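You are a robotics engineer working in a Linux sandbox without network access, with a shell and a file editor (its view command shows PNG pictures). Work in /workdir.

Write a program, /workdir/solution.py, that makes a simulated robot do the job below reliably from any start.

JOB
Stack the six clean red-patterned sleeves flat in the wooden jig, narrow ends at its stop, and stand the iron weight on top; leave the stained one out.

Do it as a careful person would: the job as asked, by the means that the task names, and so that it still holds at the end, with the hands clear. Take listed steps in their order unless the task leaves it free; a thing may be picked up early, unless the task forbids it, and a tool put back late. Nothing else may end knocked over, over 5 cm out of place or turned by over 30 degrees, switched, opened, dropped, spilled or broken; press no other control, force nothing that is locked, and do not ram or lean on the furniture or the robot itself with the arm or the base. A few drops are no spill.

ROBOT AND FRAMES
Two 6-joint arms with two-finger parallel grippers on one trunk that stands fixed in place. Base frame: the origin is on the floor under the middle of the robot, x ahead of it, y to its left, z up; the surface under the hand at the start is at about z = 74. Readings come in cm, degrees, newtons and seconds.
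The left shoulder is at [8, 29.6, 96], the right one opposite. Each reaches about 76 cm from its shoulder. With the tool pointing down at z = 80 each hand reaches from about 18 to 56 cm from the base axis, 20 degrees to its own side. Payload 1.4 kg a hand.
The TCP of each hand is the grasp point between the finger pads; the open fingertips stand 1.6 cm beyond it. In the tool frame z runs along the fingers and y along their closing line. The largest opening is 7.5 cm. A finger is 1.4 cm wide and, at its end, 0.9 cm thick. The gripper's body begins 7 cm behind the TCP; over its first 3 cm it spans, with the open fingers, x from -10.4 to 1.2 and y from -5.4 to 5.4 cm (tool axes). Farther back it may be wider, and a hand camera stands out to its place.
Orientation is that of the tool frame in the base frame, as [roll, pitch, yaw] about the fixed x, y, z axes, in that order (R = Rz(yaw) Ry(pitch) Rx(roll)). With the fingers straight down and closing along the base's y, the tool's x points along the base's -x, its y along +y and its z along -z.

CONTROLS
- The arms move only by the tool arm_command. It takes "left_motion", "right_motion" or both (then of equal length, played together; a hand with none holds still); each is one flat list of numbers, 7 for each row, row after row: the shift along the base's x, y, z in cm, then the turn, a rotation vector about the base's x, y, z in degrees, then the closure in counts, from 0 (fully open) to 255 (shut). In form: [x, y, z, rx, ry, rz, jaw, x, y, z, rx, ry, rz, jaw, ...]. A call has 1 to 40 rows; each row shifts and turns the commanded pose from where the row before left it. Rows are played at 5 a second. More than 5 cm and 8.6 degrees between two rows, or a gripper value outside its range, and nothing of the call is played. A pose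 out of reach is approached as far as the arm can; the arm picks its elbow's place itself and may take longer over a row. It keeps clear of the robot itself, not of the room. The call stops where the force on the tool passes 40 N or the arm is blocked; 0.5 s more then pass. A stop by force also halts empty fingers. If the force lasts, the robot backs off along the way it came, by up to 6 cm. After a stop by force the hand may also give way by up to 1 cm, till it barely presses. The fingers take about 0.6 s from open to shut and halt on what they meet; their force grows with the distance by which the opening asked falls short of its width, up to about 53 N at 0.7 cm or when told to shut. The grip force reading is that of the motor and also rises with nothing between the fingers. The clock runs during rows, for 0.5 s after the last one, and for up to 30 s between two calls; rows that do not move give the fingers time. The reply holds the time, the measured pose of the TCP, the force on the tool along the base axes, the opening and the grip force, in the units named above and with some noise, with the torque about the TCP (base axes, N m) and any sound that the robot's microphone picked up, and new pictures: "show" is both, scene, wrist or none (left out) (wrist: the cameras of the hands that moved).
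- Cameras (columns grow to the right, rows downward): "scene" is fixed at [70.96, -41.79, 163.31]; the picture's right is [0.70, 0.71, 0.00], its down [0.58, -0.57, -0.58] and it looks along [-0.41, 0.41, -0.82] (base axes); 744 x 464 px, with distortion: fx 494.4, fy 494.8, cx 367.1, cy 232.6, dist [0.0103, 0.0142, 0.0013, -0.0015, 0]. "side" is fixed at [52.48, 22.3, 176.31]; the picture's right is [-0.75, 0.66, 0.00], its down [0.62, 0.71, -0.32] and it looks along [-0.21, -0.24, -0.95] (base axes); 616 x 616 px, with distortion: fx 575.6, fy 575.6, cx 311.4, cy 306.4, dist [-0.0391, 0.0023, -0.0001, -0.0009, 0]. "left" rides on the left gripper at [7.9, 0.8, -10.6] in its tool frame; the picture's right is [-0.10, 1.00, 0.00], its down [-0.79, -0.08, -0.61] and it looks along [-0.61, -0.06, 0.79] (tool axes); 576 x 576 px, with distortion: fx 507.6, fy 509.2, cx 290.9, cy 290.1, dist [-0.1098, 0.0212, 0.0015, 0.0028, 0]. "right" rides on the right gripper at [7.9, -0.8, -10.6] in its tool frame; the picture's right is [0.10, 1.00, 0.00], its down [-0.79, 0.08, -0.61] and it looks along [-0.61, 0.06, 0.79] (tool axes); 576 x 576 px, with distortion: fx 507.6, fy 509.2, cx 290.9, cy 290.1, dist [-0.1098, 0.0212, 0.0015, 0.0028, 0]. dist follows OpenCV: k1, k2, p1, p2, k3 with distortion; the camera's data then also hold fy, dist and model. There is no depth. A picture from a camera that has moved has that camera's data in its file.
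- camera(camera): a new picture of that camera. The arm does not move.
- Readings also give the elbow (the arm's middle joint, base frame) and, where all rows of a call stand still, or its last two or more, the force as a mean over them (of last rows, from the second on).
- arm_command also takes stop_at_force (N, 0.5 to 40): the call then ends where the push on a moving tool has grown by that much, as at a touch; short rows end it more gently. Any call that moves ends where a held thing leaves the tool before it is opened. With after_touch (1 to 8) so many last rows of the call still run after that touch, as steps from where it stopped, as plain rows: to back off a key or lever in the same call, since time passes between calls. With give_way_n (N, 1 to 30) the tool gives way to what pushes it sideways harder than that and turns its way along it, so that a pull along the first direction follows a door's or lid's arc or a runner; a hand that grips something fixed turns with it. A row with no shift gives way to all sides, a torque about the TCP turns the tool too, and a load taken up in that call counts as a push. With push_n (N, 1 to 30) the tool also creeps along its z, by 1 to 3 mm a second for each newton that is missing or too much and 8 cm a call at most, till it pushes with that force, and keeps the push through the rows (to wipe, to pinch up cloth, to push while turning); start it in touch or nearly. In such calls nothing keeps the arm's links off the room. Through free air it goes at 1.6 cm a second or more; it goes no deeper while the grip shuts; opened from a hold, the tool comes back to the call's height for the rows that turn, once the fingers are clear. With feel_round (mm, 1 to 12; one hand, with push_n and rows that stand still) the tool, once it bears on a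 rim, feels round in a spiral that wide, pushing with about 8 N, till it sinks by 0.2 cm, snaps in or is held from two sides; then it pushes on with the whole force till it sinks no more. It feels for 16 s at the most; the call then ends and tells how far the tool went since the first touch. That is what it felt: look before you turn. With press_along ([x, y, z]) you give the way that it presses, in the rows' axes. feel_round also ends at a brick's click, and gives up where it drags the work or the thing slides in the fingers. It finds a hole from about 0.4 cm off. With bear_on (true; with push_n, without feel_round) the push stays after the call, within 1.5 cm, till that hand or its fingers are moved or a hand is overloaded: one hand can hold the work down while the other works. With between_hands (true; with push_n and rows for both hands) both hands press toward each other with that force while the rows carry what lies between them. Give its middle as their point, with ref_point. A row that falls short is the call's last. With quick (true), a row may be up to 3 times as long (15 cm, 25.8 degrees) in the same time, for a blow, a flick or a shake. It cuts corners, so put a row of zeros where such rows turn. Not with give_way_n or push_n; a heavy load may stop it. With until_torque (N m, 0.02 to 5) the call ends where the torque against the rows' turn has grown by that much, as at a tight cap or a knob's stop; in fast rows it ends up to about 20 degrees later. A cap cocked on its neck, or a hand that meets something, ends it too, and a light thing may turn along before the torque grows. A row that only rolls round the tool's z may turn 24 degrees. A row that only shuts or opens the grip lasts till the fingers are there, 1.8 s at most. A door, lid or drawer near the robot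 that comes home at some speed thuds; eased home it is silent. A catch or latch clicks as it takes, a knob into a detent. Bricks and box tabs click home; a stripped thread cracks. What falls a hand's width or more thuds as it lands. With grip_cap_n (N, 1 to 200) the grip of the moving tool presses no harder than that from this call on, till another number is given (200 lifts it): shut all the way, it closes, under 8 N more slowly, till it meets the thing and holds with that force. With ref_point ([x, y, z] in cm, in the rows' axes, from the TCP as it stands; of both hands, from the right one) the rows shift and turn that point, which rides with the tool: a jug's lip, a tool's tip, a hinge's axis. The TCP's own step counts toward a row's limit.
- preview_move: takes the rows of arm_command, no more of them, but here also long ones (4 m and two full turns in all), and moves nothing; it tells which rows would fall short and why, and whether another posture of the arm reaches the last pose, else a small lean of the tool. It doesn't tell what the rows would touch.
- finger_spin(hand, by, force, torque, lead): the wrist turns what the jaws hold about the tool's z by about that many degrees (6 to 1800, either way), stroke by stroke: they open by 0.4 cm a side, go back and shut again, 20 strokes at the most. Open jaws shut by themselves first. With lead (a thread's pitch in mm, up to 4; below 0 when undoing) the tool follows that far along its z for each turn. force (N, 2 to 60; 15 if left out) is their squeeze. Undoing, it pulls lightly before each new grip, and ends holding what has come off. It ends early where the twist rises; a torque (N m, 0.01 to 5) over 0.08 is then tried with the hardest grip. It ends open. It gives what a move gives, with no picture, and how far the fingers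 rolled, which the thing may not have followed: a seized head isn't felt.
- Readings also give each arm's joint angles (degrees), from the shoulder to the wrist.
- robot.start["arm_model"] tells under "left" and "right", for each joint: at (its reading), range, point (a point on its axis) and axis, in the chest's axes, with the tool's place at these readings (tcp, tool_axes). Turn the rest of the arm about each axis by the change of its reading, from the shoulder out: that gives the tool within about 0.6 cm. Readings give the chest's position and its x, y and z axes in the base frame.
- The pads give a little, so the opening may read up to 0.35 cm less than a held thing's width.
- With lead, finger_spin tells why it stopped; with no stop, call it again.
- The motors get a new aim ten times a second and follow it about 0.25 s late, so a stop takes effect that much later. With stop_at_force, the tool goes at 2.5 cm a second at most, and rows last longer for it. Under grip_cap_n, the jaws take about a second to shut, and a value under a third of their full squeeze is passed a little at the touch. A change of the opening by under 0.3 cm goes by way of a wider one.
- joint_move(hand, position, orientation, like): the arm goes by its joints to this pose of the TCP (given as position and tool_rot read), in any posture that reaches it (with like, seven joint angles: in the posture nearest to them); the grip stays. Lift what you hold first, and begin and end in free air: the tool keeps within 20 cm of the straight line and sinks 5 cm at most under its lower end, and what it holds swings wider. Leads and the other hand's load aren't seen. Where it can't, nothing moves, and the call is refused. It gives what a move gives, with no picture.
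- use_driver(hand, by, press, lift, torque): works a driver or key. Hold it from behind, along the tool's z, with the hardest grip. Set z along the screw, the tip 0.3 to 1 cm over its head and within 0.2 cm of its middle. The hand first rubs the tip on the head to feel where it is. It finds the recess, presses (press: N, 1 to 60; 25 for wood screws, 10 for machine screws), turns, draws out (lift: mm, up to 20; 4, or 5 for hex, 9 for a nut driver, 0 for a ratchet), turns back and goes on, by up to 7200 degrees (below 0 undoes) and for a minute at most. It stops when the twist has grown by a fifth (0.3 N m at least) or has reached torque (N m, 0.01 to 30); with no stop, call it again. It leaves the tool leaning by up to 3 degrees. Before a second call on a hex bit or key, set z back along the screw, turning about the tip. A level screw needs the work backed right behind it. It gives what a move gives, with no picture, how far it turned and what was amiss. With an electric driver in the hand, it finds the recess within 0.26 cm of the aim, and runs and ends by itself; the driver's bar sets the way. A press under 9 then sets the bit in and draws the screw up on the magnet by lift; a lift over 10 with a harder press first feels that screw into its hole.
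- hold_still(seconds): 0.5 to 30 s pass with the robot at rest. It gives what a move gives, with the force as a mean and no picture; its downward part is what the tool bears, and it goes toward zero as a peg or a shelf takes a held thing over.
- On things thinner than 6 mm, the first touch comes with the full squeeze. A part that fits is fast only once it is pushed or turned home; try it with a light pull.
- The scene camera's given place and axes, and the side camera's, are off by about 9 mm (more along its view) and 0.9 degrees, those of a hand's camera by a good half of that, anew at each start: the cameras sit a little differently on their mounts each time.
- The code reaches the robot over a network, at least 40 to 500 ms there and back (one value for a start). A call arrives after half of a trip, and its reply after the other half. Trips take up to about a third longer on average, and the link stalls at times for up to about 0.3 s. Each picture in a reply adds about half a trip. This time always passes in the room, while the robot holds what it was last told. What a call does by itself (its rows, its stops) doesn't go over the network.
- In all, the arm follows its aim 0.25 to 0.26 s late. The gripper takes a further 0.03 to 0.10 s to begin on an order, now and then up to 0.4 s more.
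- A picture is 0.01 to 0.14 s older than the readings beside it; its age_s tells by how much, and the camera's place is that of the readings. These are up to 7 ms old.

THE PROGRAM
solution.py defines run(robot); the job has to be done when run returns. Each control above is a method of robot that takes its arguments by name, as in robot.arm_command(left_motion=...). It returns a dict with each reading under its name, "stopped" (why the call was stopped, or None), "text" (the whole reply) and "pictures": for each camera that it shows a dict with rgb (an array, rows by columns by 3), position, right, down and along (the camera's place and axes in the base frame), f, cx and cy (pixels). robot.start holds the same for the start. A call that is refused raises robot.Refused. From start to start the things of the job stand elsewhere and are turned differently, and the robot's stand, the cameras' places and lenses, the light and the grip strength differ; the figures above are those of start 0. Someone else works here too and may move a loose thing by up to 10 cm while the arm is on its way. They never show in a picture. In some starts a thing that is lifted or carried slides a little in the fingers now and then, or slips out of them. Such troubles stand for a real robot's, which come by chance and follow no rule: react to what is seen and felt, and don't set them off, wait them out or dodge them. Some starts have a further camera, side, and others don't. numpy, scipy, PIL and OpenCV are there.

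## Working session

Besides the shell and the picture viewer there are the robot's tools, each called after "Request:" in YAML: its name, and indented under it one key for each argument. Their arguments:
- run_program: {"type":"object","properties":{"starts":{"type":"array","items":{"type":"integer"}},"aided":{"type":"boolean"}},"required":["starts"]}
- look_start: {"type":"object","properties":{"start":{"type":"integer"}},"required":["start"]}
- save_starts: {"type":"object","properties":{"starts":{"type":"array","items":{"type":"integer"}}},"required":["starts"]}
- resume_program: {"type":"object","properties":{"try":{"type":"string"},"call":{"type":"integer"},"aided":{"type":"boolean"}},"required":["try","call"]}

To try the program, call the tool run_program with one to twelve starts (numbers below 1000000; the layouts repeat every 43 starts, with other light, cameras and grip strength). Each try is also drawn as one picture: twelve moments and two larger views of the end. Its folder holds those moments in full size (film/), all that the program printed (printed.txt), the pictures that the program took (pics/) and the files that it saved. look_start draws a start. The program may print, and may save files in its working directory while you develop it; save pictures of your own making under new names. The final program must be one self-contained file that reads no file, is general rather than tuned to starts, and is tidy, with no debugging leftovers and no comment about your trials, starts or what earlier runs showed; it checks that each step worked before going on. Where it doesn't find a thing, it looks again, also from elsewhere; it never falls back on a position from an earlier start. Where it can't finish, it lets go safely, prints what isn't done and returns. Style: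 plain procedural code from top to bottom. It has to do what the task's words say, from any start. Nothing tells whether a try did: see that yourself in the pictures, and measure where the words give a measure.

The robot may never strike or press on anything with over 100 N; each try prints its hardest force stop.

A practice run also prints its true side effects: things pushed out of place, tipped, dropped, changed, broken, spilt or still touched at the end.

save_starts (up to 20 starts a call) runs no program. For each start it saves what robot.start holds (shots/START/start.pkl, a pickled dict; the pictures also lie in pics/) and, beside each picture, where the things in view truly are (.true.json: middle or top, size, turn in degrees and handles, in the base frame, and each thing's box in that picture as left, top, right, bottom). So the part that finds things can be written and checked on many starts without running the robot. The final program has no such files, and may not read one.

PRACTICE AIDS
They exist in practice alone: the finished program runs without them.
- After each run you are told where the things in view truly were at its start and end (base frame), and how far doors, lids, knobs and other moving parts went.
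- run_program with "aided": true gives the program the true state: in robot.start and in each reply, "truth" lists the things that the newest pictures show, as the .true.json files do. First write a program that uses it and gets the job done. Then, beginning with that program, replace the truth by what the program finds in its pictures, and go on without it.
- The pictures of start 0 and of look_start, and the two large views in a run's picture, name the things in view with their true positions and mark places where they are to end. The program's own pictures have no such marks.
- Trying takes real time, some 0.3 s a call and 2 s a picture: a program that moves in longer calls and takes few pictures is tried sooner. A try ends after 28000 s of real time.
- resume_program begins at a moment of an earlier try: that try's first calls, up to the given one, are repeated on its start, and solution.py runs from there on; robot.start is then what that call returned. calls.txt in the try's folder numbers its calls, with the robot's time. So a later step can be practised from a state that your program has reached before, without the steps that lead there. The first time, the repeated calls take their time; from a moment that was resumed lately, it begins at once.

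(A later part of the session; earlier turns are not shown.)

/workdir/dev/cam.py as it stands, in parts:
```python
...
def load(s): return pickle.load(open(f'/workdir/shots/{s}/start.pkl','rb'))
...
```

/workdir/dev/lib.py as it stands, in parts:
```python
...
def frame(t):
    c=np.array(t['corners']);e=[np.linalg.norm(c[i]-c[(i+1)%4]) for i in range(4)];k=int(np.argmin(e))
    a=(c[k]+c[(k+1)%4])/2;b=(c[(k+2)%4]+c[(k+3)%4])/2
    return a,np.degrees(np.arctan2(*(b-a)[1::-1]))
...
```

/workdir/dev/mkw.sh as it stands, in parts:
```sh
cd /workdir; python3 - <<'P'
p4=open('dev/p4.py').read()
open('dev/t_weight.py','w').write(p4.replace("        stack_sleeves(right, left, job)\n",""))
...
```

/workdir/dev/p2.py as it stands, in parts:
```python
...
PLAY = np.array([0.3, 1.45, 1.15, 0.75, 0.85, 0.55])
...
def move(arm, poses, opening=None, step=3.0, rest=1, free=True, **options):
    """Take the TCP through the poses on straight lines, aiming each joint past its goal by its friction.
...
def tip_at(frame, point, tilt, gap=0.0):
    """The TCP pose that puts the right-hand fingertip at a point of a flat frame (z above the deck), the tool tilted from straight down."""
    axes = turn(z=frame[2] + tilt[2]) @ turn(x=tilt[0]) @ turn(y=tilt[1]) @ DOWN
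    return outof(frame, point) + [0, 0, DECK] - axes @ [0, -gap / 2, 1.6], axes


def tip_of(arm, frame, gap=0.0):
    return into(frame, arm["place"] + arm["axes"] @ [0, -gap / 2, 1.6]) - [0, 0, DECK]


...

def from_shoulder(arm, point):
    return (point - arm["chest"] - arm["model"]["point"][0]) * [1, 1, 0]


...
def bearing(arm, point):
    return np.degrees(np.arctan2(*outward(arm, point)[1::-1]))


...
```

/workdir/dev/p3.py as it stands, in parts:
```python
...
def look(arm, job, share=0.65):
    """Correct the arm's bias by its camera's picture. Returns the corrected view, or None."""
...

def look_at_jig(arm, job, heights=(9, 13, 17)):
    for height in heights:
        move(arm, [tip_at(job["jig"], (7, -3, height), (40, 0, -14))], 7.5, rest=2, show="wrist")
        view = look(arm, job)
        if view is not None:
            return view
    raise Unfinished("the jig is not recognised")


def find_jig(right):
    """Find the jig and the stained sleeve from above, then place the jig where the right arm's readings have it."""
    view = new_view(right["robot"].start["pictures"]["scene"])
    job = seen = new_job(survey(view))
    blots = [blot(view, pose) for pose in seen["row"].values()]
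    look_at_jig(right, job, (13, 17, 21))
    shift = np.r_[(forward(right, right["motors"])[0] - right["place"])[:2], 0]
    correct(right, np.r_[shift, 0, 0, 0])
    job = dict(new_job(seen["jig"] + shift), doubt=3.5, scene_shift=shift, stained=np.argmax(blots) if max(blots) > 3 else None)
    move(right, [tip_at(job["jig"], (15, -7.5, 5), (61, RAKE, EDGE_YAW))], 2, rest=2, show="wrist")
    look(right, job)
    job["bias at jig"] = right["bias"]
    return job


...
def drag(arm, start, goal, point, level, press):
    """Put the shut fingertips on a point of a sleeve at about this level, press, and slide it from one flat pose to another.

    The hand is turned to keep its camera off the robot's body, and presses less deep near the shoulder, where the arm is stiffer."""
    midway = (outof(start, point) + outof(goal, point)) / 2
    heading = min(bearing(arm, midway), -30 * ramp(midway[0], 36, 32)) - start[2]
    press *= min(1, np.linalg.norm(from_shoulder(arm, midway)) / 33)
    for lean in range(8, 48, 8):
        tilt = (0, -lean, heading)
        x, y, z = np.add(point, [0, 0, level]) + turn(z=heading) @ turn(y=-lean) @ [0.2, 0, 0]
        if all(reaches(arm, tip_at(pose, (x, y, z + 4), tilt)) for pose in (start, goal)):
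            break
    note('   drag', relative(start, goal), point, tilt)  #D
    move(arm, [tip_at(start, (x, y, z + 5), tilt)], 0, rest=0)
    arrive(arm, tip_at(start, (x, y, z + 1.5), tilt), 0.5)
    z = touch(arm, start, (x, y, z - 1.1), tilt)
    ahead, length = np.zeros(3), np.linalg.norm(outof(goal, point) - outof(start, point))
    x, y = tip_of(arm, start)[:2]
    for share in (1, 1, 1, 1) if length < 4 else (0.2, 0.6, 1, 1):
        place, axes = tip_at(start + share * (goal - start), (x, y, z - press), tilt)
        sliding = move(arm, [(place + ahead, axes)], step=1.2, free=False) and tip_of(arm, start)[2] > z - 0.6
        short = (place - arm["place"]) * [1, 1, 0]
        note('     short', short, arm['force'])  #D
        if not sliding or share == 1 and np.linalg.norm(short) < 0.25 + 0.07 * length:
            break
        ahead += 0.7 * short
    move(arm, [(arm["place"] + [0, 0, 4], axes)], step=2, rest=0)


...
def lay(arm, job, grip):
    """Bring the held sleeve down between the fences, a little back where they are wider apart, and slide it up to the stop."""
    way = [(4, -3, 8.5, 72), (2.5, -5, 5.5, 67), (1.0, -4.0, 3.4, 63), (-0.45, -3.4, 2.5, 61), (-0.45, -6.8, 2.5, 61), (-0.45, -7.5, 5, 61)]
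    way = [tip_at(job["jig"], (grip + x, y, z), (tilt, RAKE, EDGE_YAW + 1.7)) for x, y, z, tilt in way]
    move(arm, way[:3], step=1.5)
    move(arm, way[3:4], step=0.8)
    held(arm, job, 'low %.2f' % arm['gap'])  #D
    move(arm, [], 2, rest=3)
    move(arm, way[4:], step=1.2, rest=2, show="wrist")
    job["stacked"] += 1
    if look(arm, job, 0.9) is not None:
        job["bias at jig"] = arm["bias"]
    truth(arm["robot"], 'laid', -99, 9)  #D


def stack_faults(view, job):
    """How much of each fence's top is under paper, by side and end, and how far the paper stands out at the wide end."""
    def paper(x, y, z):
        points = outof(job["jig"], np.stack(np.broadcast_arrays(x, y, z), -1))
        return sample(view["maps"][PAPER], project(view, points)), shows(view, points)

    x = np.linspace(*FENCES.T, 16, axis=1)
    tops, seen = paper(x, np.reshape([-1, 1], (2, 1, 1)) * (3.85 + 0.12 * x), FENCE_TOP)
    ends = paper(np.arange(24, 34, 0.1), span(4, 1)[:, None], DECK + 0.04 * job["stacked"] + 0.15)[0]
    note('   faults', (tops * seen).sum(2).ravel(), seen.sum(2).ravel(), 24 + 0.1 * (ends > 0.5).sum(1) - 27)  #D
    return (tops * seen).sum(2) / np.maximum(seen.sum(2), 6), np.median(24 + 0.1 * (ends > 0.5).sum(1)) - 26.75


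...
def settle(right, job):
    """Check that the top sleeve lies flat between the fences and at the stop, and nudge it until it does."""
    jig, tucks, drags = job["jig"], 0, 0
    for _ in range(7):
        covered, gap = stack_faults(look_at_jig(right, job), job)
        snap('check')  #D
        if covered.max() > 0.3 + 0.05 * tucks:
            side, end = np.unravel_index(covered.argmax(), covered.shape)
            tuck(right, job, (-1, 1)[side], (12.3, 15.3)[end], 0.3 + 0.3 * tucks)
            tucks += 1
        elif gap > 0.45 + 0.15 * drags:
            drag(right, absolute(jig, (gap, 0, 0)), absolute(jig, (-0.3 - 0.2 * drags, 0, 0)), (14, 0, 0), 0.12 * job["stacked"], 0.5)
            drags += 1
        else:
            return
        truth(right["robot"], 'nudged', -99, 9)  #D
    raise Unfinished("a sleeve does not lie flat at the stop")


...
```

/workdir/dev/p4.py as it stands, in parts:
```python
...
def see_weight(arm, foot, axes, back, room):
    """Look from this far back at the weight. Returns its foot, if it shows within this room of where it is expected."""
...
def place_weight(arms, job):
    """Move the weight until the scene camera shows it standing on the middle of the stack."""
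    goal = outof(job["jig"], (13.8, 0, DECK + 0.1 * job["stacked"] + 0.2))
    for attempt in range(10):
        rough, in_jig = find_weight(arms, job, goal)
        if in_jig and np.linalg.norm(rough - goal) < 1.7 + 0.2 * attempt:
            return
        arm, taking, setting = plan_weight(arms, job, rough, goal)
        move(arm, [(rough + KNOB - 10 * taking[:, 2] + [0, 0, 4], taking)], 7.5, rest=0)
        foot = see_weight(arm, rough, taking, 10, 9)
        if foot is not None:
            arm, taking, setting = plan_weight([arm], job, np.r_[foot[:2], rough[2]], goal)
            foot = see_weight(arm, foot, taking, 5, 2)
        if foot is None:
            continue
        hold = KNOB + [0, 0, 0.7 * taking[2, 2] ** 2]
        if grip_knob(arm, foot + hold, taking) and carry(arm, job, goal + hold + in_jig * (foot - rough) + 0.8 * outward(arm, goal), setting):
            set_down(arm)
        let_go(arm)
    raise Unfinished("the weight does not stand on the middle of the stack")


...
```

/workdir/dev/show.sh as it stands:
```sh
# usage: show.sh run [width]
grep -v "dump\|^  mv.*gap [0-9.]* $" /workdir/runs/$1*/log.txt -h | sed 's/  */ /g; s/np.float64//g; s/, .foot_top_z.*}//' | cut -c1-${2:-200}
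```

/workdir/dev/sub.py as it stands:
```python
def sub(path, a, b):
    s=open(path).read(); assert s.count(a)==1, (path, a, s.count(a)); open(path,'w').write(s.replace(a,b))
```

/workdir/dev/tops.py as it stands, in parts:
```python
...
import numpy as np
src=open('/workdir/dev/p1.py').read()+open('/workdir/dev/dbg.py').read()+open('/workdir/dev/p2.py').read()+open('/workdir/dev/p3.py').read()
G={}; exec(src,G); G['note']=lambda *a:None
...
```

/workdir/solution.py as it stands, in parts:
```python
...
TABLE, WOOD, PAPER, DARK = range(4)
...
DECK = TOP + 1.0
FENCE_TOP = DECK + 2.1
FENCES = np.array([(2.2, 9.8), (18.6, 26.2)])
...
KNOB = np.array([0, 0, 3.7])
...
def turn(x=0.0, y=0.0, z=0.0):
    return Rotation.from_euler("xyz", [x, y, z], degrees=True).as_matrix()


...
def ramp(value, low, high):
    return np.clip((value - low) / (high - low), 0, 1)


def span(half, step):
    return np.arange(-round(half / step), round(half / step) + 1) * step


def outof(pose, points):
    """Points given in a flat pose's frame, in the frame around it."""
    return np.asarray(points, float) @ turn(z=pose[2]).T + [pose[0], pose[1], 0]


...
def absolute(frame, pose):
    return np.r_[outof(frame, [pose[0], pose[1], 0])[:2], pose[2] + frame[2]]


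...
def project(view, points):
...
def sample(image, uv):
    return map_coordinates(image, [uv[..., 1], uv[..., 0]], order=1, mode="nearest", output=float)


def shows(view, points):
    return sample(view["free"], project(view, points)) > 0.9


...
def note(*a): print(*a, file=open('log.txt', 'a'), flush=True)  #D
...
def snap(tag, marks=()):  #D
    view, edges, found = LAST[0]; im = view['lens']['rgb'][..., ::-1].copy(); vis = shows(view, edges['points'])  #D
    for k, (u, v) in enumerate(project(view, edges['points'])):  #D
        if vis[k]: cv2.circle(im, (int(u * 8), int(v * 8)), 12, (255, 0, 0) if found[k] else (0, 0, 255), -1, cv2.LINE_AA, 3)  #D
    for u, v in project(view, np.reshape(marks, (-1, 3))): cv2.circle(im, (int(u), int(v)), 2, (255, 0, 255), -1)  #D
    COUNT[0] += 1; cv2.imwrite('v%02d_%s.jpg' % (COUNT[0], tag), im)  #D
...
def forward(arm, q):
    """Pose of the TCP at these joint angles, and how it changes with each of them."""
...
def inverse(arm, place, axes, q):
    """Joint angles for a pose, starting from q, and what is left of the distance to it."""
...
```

```bash
cd /workdir; cat > dev/comp.py <<'E'
import sys,glob,pickle,numpy as np
sys.path.insert(0,'/workdir')
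import solution as S
a,j=pickle.load(open('runs/060_start15/d02.pkl','rb'))
for r,lean in ((24,8),(27,8),(33,8),(40,8),(45,8),(52,25)):
    place=np.array([8+r,-29.6,76.6]); axes=S.turn(y=-lean)@S.DOWN
    q=a['motors']
    for _ in range(3): q,e=S.inverse(a,place,axes,q)
    J=S.forward(a,q)[2][:3]
    out=[]
    for c in (S.PLAY,np.ones(6),np.array([1,1,0.5,1,1,1]),np.array([1,1,1,0,0,0])):
        d=J@(c*J[2]); out.append((round(d[0]/d[2],2),round(d[2]*10,2)))
    print(r,round(e,3),out)
E
python3 dev/comp.py; for f in runs/053_start4 runs/060_start22 runs/054_start11 runs/060_start16; do echo $f; grep -h -A5 "   drag" $f/log.txt | grep -v "  mv" | sed 's/  */ /g; s/np.float64//g' | head -0; grep -h "   drag\|short" $f/log.txt | sed 's/  */ /g; s/np.float64//g' | cut -c1-80 | awk '/drag/{printf "\n%s :", substr($0,1,48)} /short/{printf " %s %s %s|%s", $2,$3,($2=="["?$4:""),$NF}' ; echo; done
```

```text
24 0.0 [(np.float64(1.29), np.float64(3.31)), (np.float64(1.37), np.float64(2.42)), (np.float64(1.12), np.float64(2.09)), (np.float64(1.41), np.float64(2.42))]
27 0.0 [(np.float64(1.13), np.float64(4.09)), (np.float64(1.21), np.float64(2.98)), (np.float64(0.98), np.float64(2.6)), (np.float64(1.23), np.float64(2.98))]
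33 0.0 [(np.float64(0.9), np.float64(5.94)), (np.float64(0.96), np.float64(4.3)), (np.float64(0.79), np.float64(3.81)), (np.float64(0.98), np.float64(4.3))]
40 0.0 [(np.float64(0.71), np.float64(8.57)), (np.float64(0.75), np.float64(6.18)), (np.float64(0.63), np.float64(5.53)), (np.float64(0.76), np.float64(6.17))]
45 0.0 [(np.float64(0.6), np.float64(10.74)), (np.float64(0.63), np.float64(7.73)), (np.float64(0.54), np.float64(6.95)), (np.float64(0.64), np.float64(7.72))]
52 0.001 [(np.float64(0.54), np.float64(15.08)), (np.float64(0.59), np.float64(11.01)), (np.float64(0.52), np.float64(9.68)), (np.float64(0.56), np.float64(10.89))]
runs/053_start4

 drag [-0.31 -8.19 3.49] [11.35 -1.49 0. ] (0, - : [-0.05 -1.13 |13.6] [-0.88 0.52 |9.9] [-0.62 0.49 |9.7] [-0.58 0.48 |12.7]
 drag [-0.46 -7.85 2.28] [11.42 -1.5 0. ] (0, -8 : [-0.42 -0.52 |] [-0.16 0.01 |7.1] [ 0.07 0.01|7.3]
 drag [-0.66 -6.32 -0.79] [11.48 -1.5 0. ] (0, - : [-0.11 -0.78 |12.4] [-0.77 -0.02 |11.4] [-0.67 -0.54 |15.5] [-0.53 -0. |12.3]
 drag [-0.01 1.04 -8.97] [18.71 -1.5 0. ] (0, -8 : [-0.47 0.08 |7.1] [-0.53 -0.18 |9.7] [-0.44 0.13 |9.7] [-0.43 -0.04 |9.1]
 drag [-0.72 -7.29 -0.17] [11.05 -1.5 0. ] (0, - : [-0.17 -1.21 |15.8] [-0.89 -0.78 |] [-1.06 -0.08 |15.5] [-0.97 0.12 |16.4]
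 drag [-1. -6.88 -3.06] [10.98 -1.5 0. ] (0, -8, : [-0.13 -0.96 |12.8] [-0.06 -0.22 |11.8] [-0.31 0.19 |11.5]
 drag [-0.65 -7.4 0.52] [11.38 -1.5 0. ] (0, -8, : [-0.19 -1.21 |] [-1.21 -0.62 |8.4] [-1.18 -0.01 |7.9] [-1.1 0.01 |13.9]
 drag [-0.43 -7.79 2.52] [11.4 -1.5 0. ] (0, -8, : [-0.18 -1.07 |15.7] [-0.66 -1.14 |] [-0.94 -0.43 |16.3] [-0.86 -0.07 |16.1]
 drag [-1.4 -5.88 -9.06] [18.57 -1.5 0. ] (0, -8 : [-0.19 -0.76 |11.6] [-0.91 0.23 |7.3] [-1.05 0.05 |9.8] [-0.97 0.06 |9.9]
 drag [ 0.08 -10.62 5.18] [11.18 -1.48 0. ] (0,  : [-0.21 -1.66 |10.9] [-0.86 0.05 |4.] [-0.75 0.32 |5.7]
 drag [ 1.02 -11.45 10.94] [11.56 -1.41 0. ] (0, : [-0.16 -1.44 |] [-1.06 -0.58 |14.8] [-1.28 -0.05 |16.7] [-1.19 0.09 |14.9]
 drag [ 1.77 -11.49 16.03] [10.65 -1.28 0. ] (0, : [-0.15 -1.15 |14.5] [-0.43 -0.12 |12.5] [-0.6 0.63 |12.9] [-0.63 0.48 |15.3]
 drag [0.06 6.89 1.52] [11.87 1.5 0. ] (0, -8, ( : [-0.03 1.18 |11.1] [-1.02 0.66 |] [-1.25 0.24 |5.9] [-1.07 0.18 |8.9]
 drag [-0.7 7.41 0.04] [11.3 1.5 0. ] (0, -8, (- : [-0.18 1.27 |13.7] [-1.38 0.44 |7.2] [-1.85 -0.33 |-0.7] [-1.54 -0.3 |-2.2]
runs/060_start22

 drag [-0.52 -7.32 1.88] [11.37 -1.5 0. ] (0, -8 : [-0.09 -1.18 |13.8] [-0.45 0.05 |10.4] [-0.5 0.41 |10.4]
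 drag [-0.73 -7.57 -0.27] [11.42 -1.5 0. ] (0, - : [-0.69 -0.33 |8.9] [-0.58 0.33 |7.9] [-0.02 0.06 |6.7]
 drag [-0.46 -6.24 0.42] [11.56 -1.5 0. ] (0, -8 : [-0.08 -0.99 |13.5] [-0.8 -0.07 |11.2] [-0.62 -0.34 |13.7] [-0.53 -0.17 |13.8]
 drag [-0.83 -6.14 -1.59] [11. -1.5 0. ] (0, -8, : [-0.15 -1.05 |14.8] [-0.65 -1.1 |16.1] [-0.86 0. |14.8] [-0.78 0.03 |15.5]
 drag [-0.27 -7.56 4.41] [10.99 -1.5 0. ] (0, -8 : [-0.15 -1.06 |13.3] [-1.02 0.16 |9.7] [-0.98 -0.27 |] [-0.78 0.12 |12.8]
 drag [-0.64 -7.06 0.62] [11.38 -1.5 0. ] (0, -8 : [-0.17 -1.14 |13.9] [-1.12 -0.42 |7.5] [-1.05 0.09 |6.4] [-0.94 0.17 |11.7]
 drag [-0.45 -6.28 -2.33] [11.63 -1.5 0. ] (0, - : [-0.1 -0.96 |12.7] [-0.62 -0.81 |13.9] [-0.8 -0.49 |14.4] [-0.72 -0.08 |10.4]
 drag [ 0.45 -8.97 10.14] [11.37 -1.48 0. ] (0,  : [-0.12 -1.04 |11.8] [-0.9 0.34 |] [-0.79 -0.49 |12.8] [-0.58 0.17 |12.9]
 drag [-0.61 -9.19 -0.56] [11.52 -1.5 0. ] (0, - : [-0.17 -1.59 |10.8] [-1.2 -0.4 |6.2] [-1.1 0.06 |] [-0.9 -0.01 |10.5]
 drag [-1.14 -8.07 -5.71] [11.5 -1.49 0. ] (0, - : [-0.16 -1.47 |11.5] [-1.03 -0.19 |6.8] [-1.15 -0.13 |12.1] [-1. 0.11 |10.7]
 drag [ -1.04 -1.55 -14.41] [18.84 -1.45 0. ] (0 : [-0.26 -0.41 |] [-0.64 -0.4 |10.5] [-0.91 -0.4 |10.8] [-0.79 -0.14 |9.2]
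 drag [-0.24 -5.68 0.32] [11.67 -1.5 0. ] (0, -8 : [ 0. -0.92|12.8] [-1.01 0.24 |9.5] [-0.83 -0.45 |13.5] [-0.64 0. |14.5]
 drag [ 0.14 7.44 -0.71] [11.85 1.5 0. ] (0, -8, : [-0.01 1.29 |9.2] [-1. 0.54 |5.6] [-1.34 -0.19 |1.5] [-1.16 -0.52 |3.6]
 drag [-0.57 6.87 -1.47] [10.49 1.5 0. ] (0, -8, : [-0.24 1.04 |11.4] [-0.94 0.42 |5.9] [-0.82 0.06 |5.2] [-0.72 0.06 |10.6]
runs/054_start11

 drag [-0.24 -7.56 4.75] [11.54 -1.49 0. ] (0, - : [-0.71 0.06 |7.1] [-0.69 -0.19 |5.3] [ 0.2 0.12|]
 drag [-0.18 -8.16 0.65] [11.69 -1.5 0. ] (0, -8 : [-0.75 0.1 |4.4] [-0.18 -0.07 |4.3] [ 0.06 0.19|3.1]
 drag [-0.32 -7.82 3.7 ] [11.28 -1.49 0. ] (0, - : [-0.19 -0.99 |9.7] [-0.63 0.52 |8.3] [-0.34 0.07 |8.4]
 drag [-0.49 -6.72 -0.28] [11.56 -1.5 0. ] (0, - : [-0.74 -0.33 |5.5] [-0.27 -0.02 |3.7] [ 0.13 0.34|4.2]
 drag [-0.59 -7.55 1.11] [11.43 -1.5 0. ] (0, -8 : [-0.15 -1.18 |12.3] [-0.69 -0.52 |10.8] [-0.67 0.2 |10.9]
 drag [-0.29 -7.01 -0.63] [11.67 -1.5 0. ] (0, - : [-0.55 -0.41 |8.4] [-0.33 -0.55 |10.8] [-0.57 0.37 |6.9]
 drag [-0.59 -6.89 -0.82] [11.52 -1.5 0. ] (0, - : [-0.81 -0.09 |7.2] [-0.33 0.33 |] [ 0.27 0.06|3.9]
 drag [-0.75 -9.77 -0.87] [11.47 -1.5 0. ] (0, - : [-0.21 -1.58 |12.3] [-1.36 0.07 |6.3] [-1.06 0.31 |7.2] [-0.94 0.25 |11.5]
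 drag [-0.11 -9.21 -2.8 ] [11.88 -1.5 0. ] (0, - : [-0.1 -0.95 |10.9] [-1.02 0.22 |7.7] [-0.81 0.57 |7.5] [-0.8 0.42 |9.5]
 drag [-0.44 -9.25 0.61] [11.55 -1.5 0. ] (0, -8 : [-0.69 -0.12 |8.4] [-0.61 0.27 |6.2] [ 0.16 0.23|5.6]
 drag [0.1 7.25 0.59] [11.86 1.5 0. ] (0, -8, (- : [-0.25 1.08 |3.6] [-0.88 0.37 |3.3] [-0.61 0.25 |2.1]
 drag [-0.5 7.86 -1.08] [11.52 1.5 0. ] (0, -8,  : [-0.43 0.93 |4.3] [-0.81 0.58 |3.7] [-0.75 0.18 |4.5]
runs/060_start16

 drag [-0.51 -7.81 1.82] [11.29 -1.5 0. ] (0, -8 : [-0.53 -0.05 |9.2] [-0.5 0.62 |5.2] [-0.1 -0.14 |4.8]
 drag [-0.53 -7.3 -2.95] [11.63 -1.5 0. ] (0, -8 : [-0.87 0.4 |4.6] [-0.12 0.32 |3.6] [ 0.25 -0.04|2.2]
 drag [ 0.27 0.55 -7.23] [11.76 -1.49 0. ] (0, - : [-0.37 0.53 |4.2] [-0.4 0.49 |8.1] [-0.36 0.5 |7.9] [-0.37 0.42 |3.1]
 drag [-0.14 -7.79 3.39] [11.67 -1.5 0. ] (0, -8 : [-0.11 -1.1 |12.4] [-0.25 -0.65 |12.2] [-0.32 0.39 |9.4]
 drag [-0.02 -6.54 -0.34] [11.8 -1.5 0. ] (0, -8 : [ 0.03 -1.07|16.6] [-0.1 -0.22 |13.4] [-0.08 -0.29 |11.8]
 drag [-0.15 -7.13 -0.44] [11.74 -1.5 0. ] (0, - : [-0.05 -1.08 |12.9] [-0.08 -0.25 |11.3] [-0.12 0.83 |8.4] [-0.24 0.52 |10.7]
 drag [ -0.43 -10.01 1.53] [11.52 -1.5 0. ] (0,  : [-0.17 -1.52 |13.4] [-0.27 -0.38 |] [-0.55 -0.48 |13.7]
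 drag [-0.2 -9.49 -1.12] [11.75 -1.5 0. ] (0, -8 : [ 0.01 -1.4|14.9] [-0.11 -0.58 |12.5] [-0.04 0.2 |12.9]
 drag [-0.18 -9.61 -0.54] [11.73 -1.5 0. ] (0, - : [-0.02 -1.31 |14.7] [ 0.07 -0.22|11.6] [-0.88 1.1 |8.7] [-0.97 0.86 |5.1]
 drag [ 0.09 8.24 -3.6 ] [11.76 1.5 0. ] (0, -8, : [-0.33 1.2 |5.2] [-0.86 0.89 |4.9] [-0.83 0.62 |5.1] [-0.45 0.54 |9.3]
 drag [-0.1 7.4 0.91] [11.77 1.5 0. ] (0, -8, (- : [-0.13 1.27 |5.2] [-0.94 0.81 |4.6] [-1.04 0.43 |7.1] [-0.87 0.36 |11.8]
```

```bash
cd /workdir; cat dev/sub.py; cat dev/build.sh dev/mkw.sh; python3 - <<'E'
import sys; sys.path.insert(0,'dev')
from sub import sub
sub('dev/p2.py','''def from_shoulder(arm, point):''','''def give(arm):
    """How far the soft joints let the TCP go along each axis for each cm that it is pushed up."""
    rates = forward(arm, arm["motors"])[2][:3]
    return rates @ (PLAY * rates[2]) / (PLAY @ rates[2] ** 2)


def from_shoulder(arm, point):''')
sub('dev/p3.py','''def look_at_jig(arm, job, heights=(9, 13, 17)):
    for height in heights:
        move(arm, [tip_at(job["jig"], (7, -3, height), (40, 0, -14))], 7.5, rest=2, show="wrist")
        view = look(arm, job)
        if view is not None:
            return view
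''','''def look_at_jig(arm, job, x=7, pitch=0, heights=(9, 13, 17)):
    """Rise clear of the robot's body, and look along the jig from above this x."""
    for height in heights:
        place, axes = tip_at(job["jig"], (x, -3, height), (40, pitch, -14))
        risen = arm["place"] + [0, 0, max(0, place[2] - arm["place"][2])], arm["axes"]
        view = look(arm, job) if move(arm, [risen, (place, axes)], 7.5, rest=2, show="wrist") else None
        if view is not None:
            return view
''')
sub('dev/p3.py','look_at_jig(right, job, (13, 17, 21))','look_at_jig(right, job, heights=(13, 17, 21))')
sub('dev/p3.py','''    heading = min(bearing(arm, midway), -30 * ramp(midway[0], 36, 32)) - start[2]
''','''    inward = 1 if arm["name"] == "right" else -1
    heading = inward * max(inward * bearing(arm, midway), 55 * ramp(midway[0], 36.5, 27)) - start[2]
''')
sub('dev/p3.py','''        place, axes = tip_at(start + share * (goal - start), (x, y, z - press), tilt)
        sliding = move(arm, [(place + ahead, axes)], step=1.2, free=False) and tip_of(arm, start)[2] > z - 0.6
''','''        place, axes = tip_at(start + share * (goal - start), (x, y, z), tilt)
        sliding = move(arm, [(place + ahead - press * give(arm), axes)], step=1.2, free=False) and tip_of(arm, start)[2] > z - 0.6
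''')
sub('dev/p3.py','(-0.45, -3.4, 2.5, 61), (-0.45, -6.8, 2.5, 61), (-0.45, -7.5, 5, 61)','(-0.4, -3.4, 2.5, 61), (-0.4, -6.8, 2.5, 61), (-0.4, -7.5, 5, 61)')
sub('dev/p3.py','''def stack_faults(view, job):
    """How much of each fence's top is under paper, by side and end, and how far the paper stands out at the wide end."""
    def paper(x, y, z):
        points = outof(job["jig"], np.stack(np.broadcast_arrays(x, y, z), -1))
        return sample(view["maps"][PAPER], project(view, points)), shows(view, points)

    x = np.linspace(*FENCES.T, 16, axis=1)
    tops, seen = paper(x, np.reshape([-1, 1], (2, 1, 1)) * (3.85 + 0.12 * x), FENCE_TOP)
    ends = paper(np.arange(24, 34, 0.1), span(4, 1)[:, None], DECK + 0.04 * job["stacked"] + 0.15)[0]
    note('   faults', (tops * seen).sum(2).ravel(), seen.sum(2).ravel(), 24 + 0.1 * (ends > 0.5).sum(1) - 27)  #D
    return (tops * seen).sum(2) / np.maximum(seen.sum(2), 6), np.median(24 + 0.1 * (ends > 0.5).sum(1)) - 26.75
''','''def paper_share(view, job, x, y, z):
    """The share of paper along lines of points in the jig's frame."""
    points = outof(job["jig"], np.stack(np.broadcast_arrays(x, y, z), -1))
    seen = shows(view, points)
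    note('     seen', seen.sum(-1).ravel())  #D
    return (sample(view["maps"][PAPER], project(view, points)) * seen).sum(-1) / np.maximum(seen.sum(-1), 6)


def stack_faults(view, job):
    """How much of each fence's top is under paper, by side and end, and how far the paper stands out at the wide end."""
    x = np.linspace(*FENCES.T, 16, axis=1)
    covered = paper_share(view, job, x, np.reshape([-1, 1], (2, 1, 1)) * (3.85 + 0.12 * x), FENCE_TOP)
    lines = np.broadcast_arrays(np.arange(24, 34, 0.1), span(4, 1)[:, None], DECK + 0.04 * job["stacked"] + 0.15)
    ends = 24 + 0.1 * (sample(view["maps"][PAPER], project(view, outof(job["jig"], np.dstack(lines)))) > 0.5).sum(1)
    note('   faults', covered.ravel(), ends - 26.75)  #D
    return covered, np.median(ends) - 26.75


def on_stop(right, job):
    """Whether a narrow end has ridden up onto the stop."""
    share = paper_share(look_at_jig(right, job, 3, 22, (10, 13, 17)), job, -0.3, span(2.7, 0.3), FENCE_TOP)
    note('   on stop', share); snap('stop')  #D
    return share > 0.3
''')
sub('dev/p3.py','''        elif gap > 0.45 + 0.15 * drags:
            drag(right, absolute(jig, (gap, 0, 0)), absolute(jig, (-0.3 - 0.2 * drags, 0, 0)), (14, 0, 0), 0.12 * job["stacked"], 0.5)
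            drags += 1
''','''        elif gap > 0.55 + 0.15 * drags:
            drag(right, absolute(jig, (gap, 0, 0)), absolute(jig, (-0.1 - 0.15 * drags, 0, 0)), (7, 0, 0), level, 0.5)
            drags += 1
        elif on_stop(right, job):
            drag(right, jig, absolute(jig, (1.4, 0, 0)), (12, 0, 0), level, 0.5)
''')
sub('dev/p3.py','''    jig, tucks, drags = job["jig"], 0, 0
''','''    jig, level, tucks, drags = job["jig"], 0.1 * job["stacked"], 0, 0
''')
sub('dev/p4.py','''        move(arm, [(rough + KNOB - 10 * taking[:, 2] + [0, 0, 4], taking)], 7.5, rest=0)
''','''        move(arm, [(goal + KNOB - 7 * setting[:, 2] + [0, 0, 2], setting)], 7.5, rest=2, show="wrist")
        look(arm, job)
        snap('goal')  #D
        move(arm, [(rough + KNOB - 10 * taking[:, 2] + [0, 0, 4], taking)], rest=0)
''')
sub('dev/p4.py','see_weight(arm, foot, taking, 5, 2)','see_weight(arm, foot, taking, 3.5, 2)')
sub('dev/p4.py','goal + hold + in_jig * (foot - rough) + 0.8','goal + hold + 0.8')
E
sh dev/build.sh; sed -i 's/(-0.4, -3.4, 2.5, 61), (-0.4, -6.8, 2.5, 61), (-0.4, -7.5, 5, 61)/(0.9, -3.4, 2.5, 61), (0.9, -6.8, 2.5, 61), (0.9, -7.5, 5, 61)/' solution.py; grep -n "0.9, -3.4" solution.py; python3 -c "import solution"
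```

```text
def sub(path, a, b):
    s=open(path).read(); assert s.count(a)==1, (path, a, s.count(a)); open(path,'w').write(s.replace(a,b))
cd /workdir/dev; cat p1.py dbg.py p2.py p3.py ${1:-p4.py} > ../solution.py; python3 -c "import ast;ast.parse(open('/workdir/solution.py').read())"
cd /workdir; python3 - <<'P'
p4=open('dev/p4.py').read()
open('dev/t_weight.py','w').write(p4.replace("        stack_sleeves(right, left, job)\n",""))
P
sh dev/build.sh t_weight.py
783:    way = [(4, -3, 8.5, 72), (2.5, -5, 5.5, 67), (1.0, -4.0, 3.4, 63), (0.9, -3.4, 2.5, 61), (0.9, -6.8, 2.5, 61), (0.9, -7.5, 5, 61)]
```

Request:
run_program:
  starts: [15]
  aided: true

```text
start 15: the program ran to its end; ended at 630 s after 403 calls; force stops 0; side effects: none; picture: runs/061_start15/film.png
truly, at the start (base frame, cm): red-patterned sleeve middle [33.4, 49.2, 75.0]; red-patterned sleeve middle [33.7, 41.9, 75.0]; red-patterned sleeve middle [34.0, 35.1, 75.0]; red-patterned sleeve middle [33.4, 27.9, 75.0]; red-patterned sleeve middle [34.0, 13.9, 75.0]; red-patterned sleeve middle [33.4, 6.8, 75.0]; round iron weight middle [55.2, -6.8, 76.3], turned -95.0 degrees; steel printing frame middle [26.0, -44.5, 74.9], turned -90.0 degrees; red locking key middle [31.5, -27.0, 75.0], turned -98.0 degrees; letter r block middle [42.8, -38.0, 75.2], turned -96.0 degrees; red locking key middle [23.5, -27.0, 75.0], turned -83.0 degrees; spit picture block middle [42.8, -31.5, 75.2], turned -2.0 degrees; letter a block middle [42.8, -25.0, 75.2], turned -87.0 degrees; letter a block middle [50.5, -36.1, 75.2], turned 88.0 degrees; stained red-patterned sleeve middle [33.7, 21.1, 75.0]; letter s block middle [50.5, -41.7, 75.2], turned -93.0 degrees
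truly, at the end (base frame, cm): red-patterned sleeve middle [34.0, -9.3, 75.5]; red-patterned sleeve middle [33.5, -9.6, 75.5]; red-patterned sleeve middle [33.4, -9.9, 75.4]; red-patterned sleeve middle [33.4, -9.5, 75.3]; red-patterned sleeve middle [33.5, -9.3, 75.2]; round iron weight middle [32.4, -9.6, 77.8], turned -82.0 degrees; steel printing frame middle [26.0, -44.5, 74.9], turned -90.0 degrees; red locking key middle [31.5, -27.0, 75.0], turned -98.0 degrees; red locking key middle [23.5, -27.0, 75.0], turned -83.0 degrees; letter r block middle [42.8, -38.0, 75.2], turned -96.0 degrees; spit picture block middle [42.8, -31.5, 75.2], turned -2.0 degrees; letter a block middle [42.8, -25.0, 75.2], turned -87.0 degrees; letter a block middle [50.5, -36.1, 75.2], turned 88.0 degrees; letter s block middle [50.5, -41.7, 75.2], turned -93.0 degrees; letter o block middle [50.5, -30.6, 75.2], turned -85.0 degrees; spit picture block middle [50.5, -47.3, 75.2], turned 3.0 degrees
```

```bash
cd /workdir; sh dev/show.sh 061_start15 190 | grep -vE " cam |slid|touch|HELD before| seen|sleeve [0-9]" | awk '/short/{printf "%s", substr($0,7); s=1; next} {if(s)print ""; s=0; print}' | cut -c1-220
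```

```text
SLEEVE 0
 TRUE [-0.1 16.5 -0.6] z0.1 [ 0.5 23.5 -0.2] z0.1 s[ 0.2 30.5 0.6] z0.1 [-0.1 37.5 -0.4] z0.1 [ 0.5 44.5 0.2] z0.1 [ 0.2 51.5 -0.6] z0.1 [-0.1 58.5 0.6] z0.1
 shut 15.36 [15.19 -2.25 1.26] 0.15
 HELD low 0.15 tip [16.3 -3.4 2.6] NF [1.6 2.4 0.2] NN [ 1.6 -3. 1.6] WN [28.4 -5.8 2.4] WF [28.3 6. 0.2] C [15.3 -0.1 1.1]
 TRUE laid [ 1.6 -0.3 0.2] z0.3
 faults [0. 0.02 0. 0.01] [1.15 1.25 1.25 1.25 1.25 1.45 1.45 1.35 1.45]
 drag [-1.35 0. 0. ] (7, 0, 0) (0, -8, (55.5))
 [-0.26 -0.25 -0. ] [5.1 2.5 2. ] [-0.29 -0.11 -0. ] [1.3 2.3 8.4]
 TRUE nudged [ 0.5 -0.3 1.1] z0.3
 faults [0. 0.01 0. 0.01] [0.35 0.35 0.35 0.45 0.45 0.45 0.45 0.45 0.45]
 on stop 0.0
SLEEVE 1
 shut 14.91 [14.82 -2.45 0.89] 0.14
 HELD low 0.14 tip [16.2 -3.3 2.8] NF [1.2 1.7 0.5] NN [ 1.5 -3.6 2.4] WN [28.4 -5.6 2.9] WF [27.8 6.1 0.3] C [15. -0.4 1.3]
 TRUE laid [ 1.4 -0.7 1.3] z0.3 [ 0.2 -0.6 2.4] z0.3
 faults [0. 0. 0.01 0.01] [1.35 1.35 1.35 1.45 1.35 1.35 1.35 1.35 1.25]
 drag [-1.45 0. 0. ] (7, 0, 0) (0, -8, (55.5))
 [-0.79 -0.2 -0. ] [4.8 2.1 1.9] [-0.52 -0.27 -0. ] [6.8 1.3 7.5] [-0.26 -0.2 -0. ] [5.9 2.2 5.9]
 TRUE nudged [ 0.5 -0.6 0.2] z0.4 [-0.1 -0.6 1.5] z0.4
 faults [0. 0. 0.01 0.01] [0.65 0.65 0.65 0.55 0.65 0.65 0.65 0.65 0.65]
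 on stop 0.0
SLEEVE 2
 drag [-0.48 -7.95 1.88] [11.51 -1.5 0. ] (0, -8, (-34.55715323469879))
 [-0.01 -1.3 -0. ] [ 4.1 1.6 17.7] [-0.05 -0.06 -0. ] [-2.9 6.2 12.7] [1.58 0.24 0. ] [-3.2 3.7 3.1]
 TRUE dragged s[-2.8 22.4 2.8] z0.1 [-0.1 37.5 -0.4] z0.1 [ 0.5 44.5 0.2] z0.1 [ 0.2 51.5 -0.6] z0.1 [-0.1 58.5 0.6] z0.1
 drag [ 0.26 -6.65 -2.53] [13.63 -1.5 0. ] (0, -8, (-43.11861408697067))
 [ 0.25 -1.24 0. ] [ 2.9 -0.8 14.4] [ 0.28 -0.46 -0. ] [-2.7 7.1 9.2] [ 0.08 -0.1 -0. ] [-3.1 6.9 7.9]
 TRUE dragged s[-2.6 15.8 0.6] z0.1 [-0.1 37.5 -0.4] z0.1 [ 0.5 44.5 0.2] z0.1 [ 0.2 51.5 -0.6] z0.1 [-0.1 58.5 0.6] z0.1
SLEEVE 3
 drag [-0.46 -6.67 0.47] [11.56 -1.5 0. ] (0, -8, (-35.63439874601031))
 [ 0.01 -0.87 -0. ] [3.7 3. 8. ] [-0.07 -0.54 -0. ] [-3.7 6.3 13.1] [-0.11 -0.14 0. ] [-3.4 5.6 14.4]
 TRUE dragged s[-2.6 15.8 0.6] z0.1 [-0.7 31.3 0.6] z0.1 [ 0.5 44.5 0.2] z0.1 [ 0.2 51.5 -0.6] z0.1 [-0.1 58.5 0.6] z0.1
 shut 15.53 [15.27 -2.16 1.48] 0.14
 HELD low 0.13 tip [16.8 -3.4 2.6] NF [ 2. -2.5 1.4] NN [28.4 -6.6 1.6] WN [29. 5.3 0.3] WF [2.1 2.9 0.2] C [15.7 -0.1 1.1]
 TRUE laid [ 0.1 -0.6 0.6] z0.3 [-0.1 -0.6 1.5] z0.2 [ 2.2 -0.1 -1.1] z0.4
 faults [0. 0. 0.01 0. ] [1.85 1.95 1.95 1.95 2.05 2.05 2.05 2.15 2.15]
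 drag [-2.15 0. 0. ] (7, 0, 0) (0, -8, (55.5))
 [-1.25 -0.19 -0. ] [5.1 1.6 2.5] [-0.44 -0.16 -0. ] [6.6 2.9 4. ] [-0.23 -0.21 -0. ] [6.5 0.6 6.9]
 TRUE nudged [ 0.5 -0.5 0. ] z0.4 [-0.1 -0.4 0.6] z0.3 [-0.1 -0.4 1.5] z0.2
 faults [0. 0. 0.01 0. ] [0.35 0.35 0.45 0.45 0.45 0.45 0.55 0.55 0.45]
 on stop 0.0
SLEEVE 4
 drag [-0.8 -7.07 -0.99] [11.01 -1.5 0. ] (0, -8, (-36.71248850017693))
 [-0.09 -1.06 -0. ] [3.8 2.5 8.9] [ 0.43 -1.23 0. ] [ 2.4 5.4 12.6] [1.26 0.84 0. ] [-4.2 3.4 4. ]
 TRUE dragged s[-2.6 15.8 0.6] z0.1 [-1.6 37. 0. ] z0.1 [ 0.1 51.3 -0.4] z0.1 [-0.1 58.5 0.6] z0.1
 drag [ 0.52 -6.71 0.17] [12.63 -1.5 0. ] (0, -8, (-35.9388995313292))
 [ 0.17 -1.08 0. ] [ 3. 1.2 14.5] [ 0.3 -0.41 0. ] [-3.6 5.9 11.3] [ 0.28 -0.14 0. ] [-3.8 6.1 11.1]
 TRUE dragged s[-2.6 15.8 0.6] z0.1 [-1.7 30.6 0.4] z0.1 [ 0.1 51.3 -0.4] z0.1 [-0.1 58.5 0.6] z0.1
 shut 15.9 [15.29 -2.18 1. ] 0.14
 HELD low 0.13 tip [17.3 -3.2 2.8] NF [1.6 1.5 0.7] NN [ 2.1 -3.7 2.5] WN [29. -4.7 2.9] WF [28. 6.9 0.2] C [15.4 0. 1.4]
 TRUE laid [ 1.8 -0.8 3.2] z0.5 [ 0.1 -0.6 0.7] z0.4 [-0.1 -0.4 0.9] z0.3 [-0.1 -0.4 1.5] z0.2
 faults [0. 0. 0.01 0.01] [1.85 1.85 1.75 1.75 1.85 1.65 1.65 1.55 1.55]
 drag [-1.85 -0. 0. ] (7, 0, 0) (0, -8, (55.5))
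 [-1.2 -0.15 -0. ] [6. 2.1 1.7] [-0.17 -0.19 -0. ] [5.2 1.8 2. ]
 TRUE nudged [ 0.5 -0.5 -0.2] z2.2 [-0.5 -0.4 -0. ] z2.5 [-0.1 -0.3 0.4] z0.3 [-0.1 -0.3 1.3] z0.2
 faults [0. 0. 0.01 0. ] [0.25 0.25 0.35 0.25 0.35 0.35 0.35 0.35 0.35]
 on stop 0.9903349099608847
 drag [ 1.4 -0. 0. ] (12, 0, 0) (0, -8, (39.697769282051475))
 [ 0.91 0.1 -0. ] [-6.5 -2. 4. ] [-0.17 -0.19 -0. ] [-4.4 -0.9 5. ]
 TRUE nudged [ 1.6 -0.3 0.4] z0.5 [ 0.6 -0.2 0.4] z0.4 [ 1.3 -0.2 1.9] z0.2 [ 1.2 -0.1 1.1] z0.3
 faults [0. 0. 0.01 0. ] [1.45 1.45 1.45 1.55 1.45 1.45 1.45 1.55 1.45]
 drag [-1.7 0. 0. ] (7, 0, 0) (0, -8, (55.5))
 [-0.87 -0.21 -0. ] [4. 0.9 3.5] [-0.74 -0.23 -0. ] [6.5 0.5 8.1] [ 0.1 0.01 -0. ] [5.5 2.4 4.4]
 TRUE nudged [ 0.1 -0.5 0. ] z0.5 [-0.1 -0.2 -0.4] z0.4 [ 0. -0.2 1.1] z0.2 [ 0. -0.1 0.2] z0.3
 faults [0. 0. 0.01 0. ] [0.05 0.05 0.05 0.05 0.15 0.15 0.15 0.15 0.15]
 on stop 0.0
SLEEVE 5
 drag [-0.63 -7.34 0.36] [11.48 -1.5 0. ] (0, -8, (-34.997646184878654))
 [-0.14 -1.12 -0. ] [2.1 3.3 8.9] [-0.15 -0.77 -0. ] [1.5 4.9 8.6] [-0.5 -0.35 -0. ] [ 1.4 6.4 13.9]
 TRUE dragged s[-2.6 15.8 0.6] z0.1 [-1.1 44.5 0.9] z0.1 [-0.1 58.5 0.6] z0.1
 drag [ 0.4 -7.21 -0.63] [12.01 -1.5 0. ] (0, -8, (-36.343884148047295))
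 [ 0.14 -1.24 -0. ] [ 2.4 3.9 11.1] [ 0.31 -0.39 -0. ] [ 0. 5. 13.5] [-0.04 0.08 -0. ] [-5.5 6.5 11.8]
 TRUE dragged s[-2.6 15.8 0.6] z0.1 [-0.8 37.4 0.4] z0.1 [-0.1 58.5 0.6] z0.1
 drag [ 0.2 -7.33 -0.49] [11.91 -1.5 0. ] (0, -8, (-36.57096731822411))
 [ 0.18 -1.26 0. ] [ 3.4 2. 13.8] [-0.03 0.15 -0. ] [-4.1 5.4 9.8] [-0.03 0.29 -0. ] [-2.7 5. 7.3]
 TRUE dragged s[-2.6 15.8 0.6] z0.1 [-0.8 29.8 0.2] z0.2 [-0.1 58.5 0.6] z0.1
 shut 15.46 [14.83 -2.68 0.67] 0.14
 HELD low 0.16 tip [16.9 -3.4 3. ] NF [ 2.1 -2.4 1.8] NN [28.6 -6.1 3.4] WN [29. 5.5 0.4] WF [2.2 2.9 0.3] C [15.8 0. 1.5]
 TRUE laid [-0.1 -0.5 0.4] z0.5 [-0.1 -0.2 -0.2] z0.4 [ 0. -0.2 0.4] z0.3 [ 0. -0.2 1.3] z0.2 [ 2.1 0.3 -1.8] z0.6
 faults [0. 0. 0.02 0.01] [1.85 1.95 1.95 2.05 2.05 2.15 2.15 2.15 2.25]
 drag [-2.15 0. 0. ] (7, 0, 0) (0, -8, (55.5))
 [-0.81 -0.19 -0. ] [6.5 2.3 1.1] [-0.7 -0.22 -0. ] [6.3 0.1 7.2] [ 0.4 -0.05 -0. ] [5.7 3.2 1.3] [ 0.26 0.13 -0. ] [0. 1.4 5.7]
 TRUE nudged [-0.1 -0.5 0.4] z0.6 [-0.1 -0.2 -0.2] z0.4 [ 0.1 -0.1 0.2] z0.3 [ 0.1 -0.1 0.9] z0.2 [-0.1 0.1 -0.5] z1.6
 faults [0. 0. 0.01 0. ] [-0.15 -0.15 -0.15 -0.05 -0.05 -0.05 -0.05 0.05 0.05]
 on stop 0.0
SLEEVE 6
 drag [-0.71 -9.56 -0.78] [11.48 -1.5 0. ] (0, -8, (-35.818085326443054))
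 [-0.19 -0.83 -0. ] [1.6 4.7 7. ] [-0.44 -0.58 -0. ] [1.7 5.4 9.2] [ 0.03 -0.19 -0. ] [ 0.8 5.5 10.2]
 TRUE dragged s[-2.6 15.8 0.6] z0.1 [-1.5 49.3 0.4] z0.1
 drag [ 0.41 -9.8 -0.58] [12.46 -1.5 0. ] (0, -8, (-36.10409895085235))
 [ 0.03 -1.04 -0. ] [2.7 4.2 6.9] [ 0.2 -0.73 0. ] [ 1.1 5.4 13.8] [ 0.38 -0.53 0. ] [ 2.2 6. 13.9]
 TRUE dragged s[-2.6 15.8 0.6] z0.1 [-2. 40.6 0.6] z0.1
 drag [ 0.47 -5.08 -0.47] [12.16 -1.5 0. ] (0, -8, (-36.35283398749527))
 [ 0.16 -0.79 -0. ] [ 2.3 3. 14. ] [ 0.38 -0.2 -0. ] [-4.5 5.8 13.1] [ 0.34 0. -0. ] [-4.5 5.4 10.4]
 TRUE dragged s[-2.6 15.8 0.6] z0.1 [-1.9 35.6 0.4] z0.1
 drag [ 0.47 -5.26 -0.41] [12.84 -1.5 0. ] (0, -8, (-36.54766784750953))
 [ 0.2 -0.77 -0. ] [ 3.5 1.3 12.1] [ 0.29 -0.42 -0. ] [-4. 5.9 10.2] [ 0.36 -0.34 -0. ] [-3.9 6.9 12.1]
 TRUE dragged s[-2.6 15.8 0.6] z0.1 [-1.9 30.9 0. ] z0.1
 shut 16.05 [15.84 -2.32 1.02] 0.11
 HELD low 0.11 tip [17.1 -3.4 2.6] NF [0.8 2.2 0.5] NN [ 1.1 -3.2 1.8] WN [27.9 -5.1 2.1] WF [27.4 6.6 0.4] C [14.6 0.2 1.2]
 TRUE laid [-0.1 -0.5 0.4] z0.5 [-0. -0.2 -0.2] z0.4 [ 0.1 -0.1 0.4] z0.3 [ 0.1 -0.1 1.1] z0.2 [-0. 0. -0.2] z0.6 [ 1.1 0.1 -0. ] z0.6
 faults [0.05 0. 0.02 0.01] [1.05 1.15 1.15 1.15 1.15 1.15 1.15 1.15 1.15]
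 drag [-1.25 0. 0. ] (7, 0, 0) (0, -8, (55.5))
 [-0.83 -0.3 -0. ] [5.6 1.1 5.2] [-0.28 -0.35 -0. ] [6. 1.4 3.8] [-0.4 -0.16 -0. ] [3.6 3.2 7.6] [-0.2 -0.32 -0. ] [5.7 1.9 7.8]
 TRUE nudged [-0.1 -0.4 0.2] z0.5 [ 0.4 -0.1 1.2] z0.6 [-0.1 -0.1 -0.4] z0.4 [-0.1 0. 0. ] z0.3 [-0.1 0. 0.6] z0.2 [-0.1 0.1 -0.9] z0.6
 faults [0. 0. 0.01 0.01] [0.55 0.55 0.45 0.45 0.55 0.45 0.55 0.45 0.45]
 on stop 0.0
 drag [ 0.57 7.41 -0.65] [13.54 1.5 0. ] (0, -8, (-37.320919380430894))
 [-0.02 0.72 -0. ] [ 1. -4.4 6.9] [-0.53 0.25 -0. ] [ 1.2 -5.7 7.2] [-1.06 -0.19 0. ] [ 2.4 -2.7 3.4] [-0.83 0.01 0. ] [ 5.8 -0.6 7.5]
 TRUE dragged s[-0.9 22.8 1.9] z0.1
 drag [ 0.52 7.62 -2.01] [12.02 1.5 0. ] (0, -8, (-38.31078053367629))
 [ 0.08 0.98 -0. ] [ 2.2 -4.6 7.8] [-0.87 -0. -0. ] [ 2. -4.9 7.5] [-0.41 -0.29 -0. ] [ 4.4 -4.6 7.1]
 TRUE dragged s[ 0.2 30.4 0.4] z0.1
 scene weight [55.05 -6.65 74. ] 0.81812071639305 False [36.13 2.67 74. ]
 WEIGHT [55.2 -6.8 76.3] jig [35.35 2.7 76.3 ] {'tilt': 0 
 plan right 25 3 [55.05 -6.65 74. ] [25.45 38.01]
 knob [ 0. -0.7 0. ] 0.73 [ 0.29 0.29 -1.85] 0.96
 plan right 25 3 [55.33 -6.36 74. ] [25.59 38.01]
 knob [0. 0. 0.] 0.83 [-0.33 -0.39 0.37] 0.99
 WEIGHT [55.2 -6.8 76.3] jig [35.35 2.7 76.3 ] {'tilt': 0 ('tcp-knob', array([-0.09, -0.06, -0.77]))
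 WEIGHT [53.7 -7.5 80.3] jig [33.85 2. 80.3 ] {'tilt': 4 ('tcp-knob', array([ 0.3 , 0.06, -0.52]))
 WEIGHT [32.6 -9.3 82.9] jig [12.75 0.2 82.9 ] {'tilt': 1 ('tcp-knob', array([0.07, 0.5 , 0.11]))
 WEIGHT [33.4 -9. 81.3] jig [13.55 0.5 81.3 ] {'tilt': 0 ('tcp-knob', array([ 0.13, 0.17, -0.05]))
 WEIGHT [33.3 -8.9 80. ] jig [13.45 0.6 80. ] {'tilt': 0 ('tcp-knob', array([-0.07, 0.35, -0.13]))
 WEIGHT [32.5 -9.6 77.8] jig [12.65 -0.1 77.8 ] {'tilt': 1 ('tcp-knob', array([-0.02, 0.41, -0.24]))
 scene weight [32.65 -9.95 75.8 ] 0.9342336617630158 True [13.76 -0.83 75.8 ]
 WEIGHT [32.4 -9.6 77.8] jig [12.55 -0.1 77.8 ] {'tilt': 0 
 TRUE end [-0.1 -0.4 0.2] z0.4 [ 0.4 -0.1 1.1] z0.6 [-0.1 0. 0. ] z0.3 [-0.1 0. 0.6] z0.2 [-0.1 0.1 -0.9] z0.5
```

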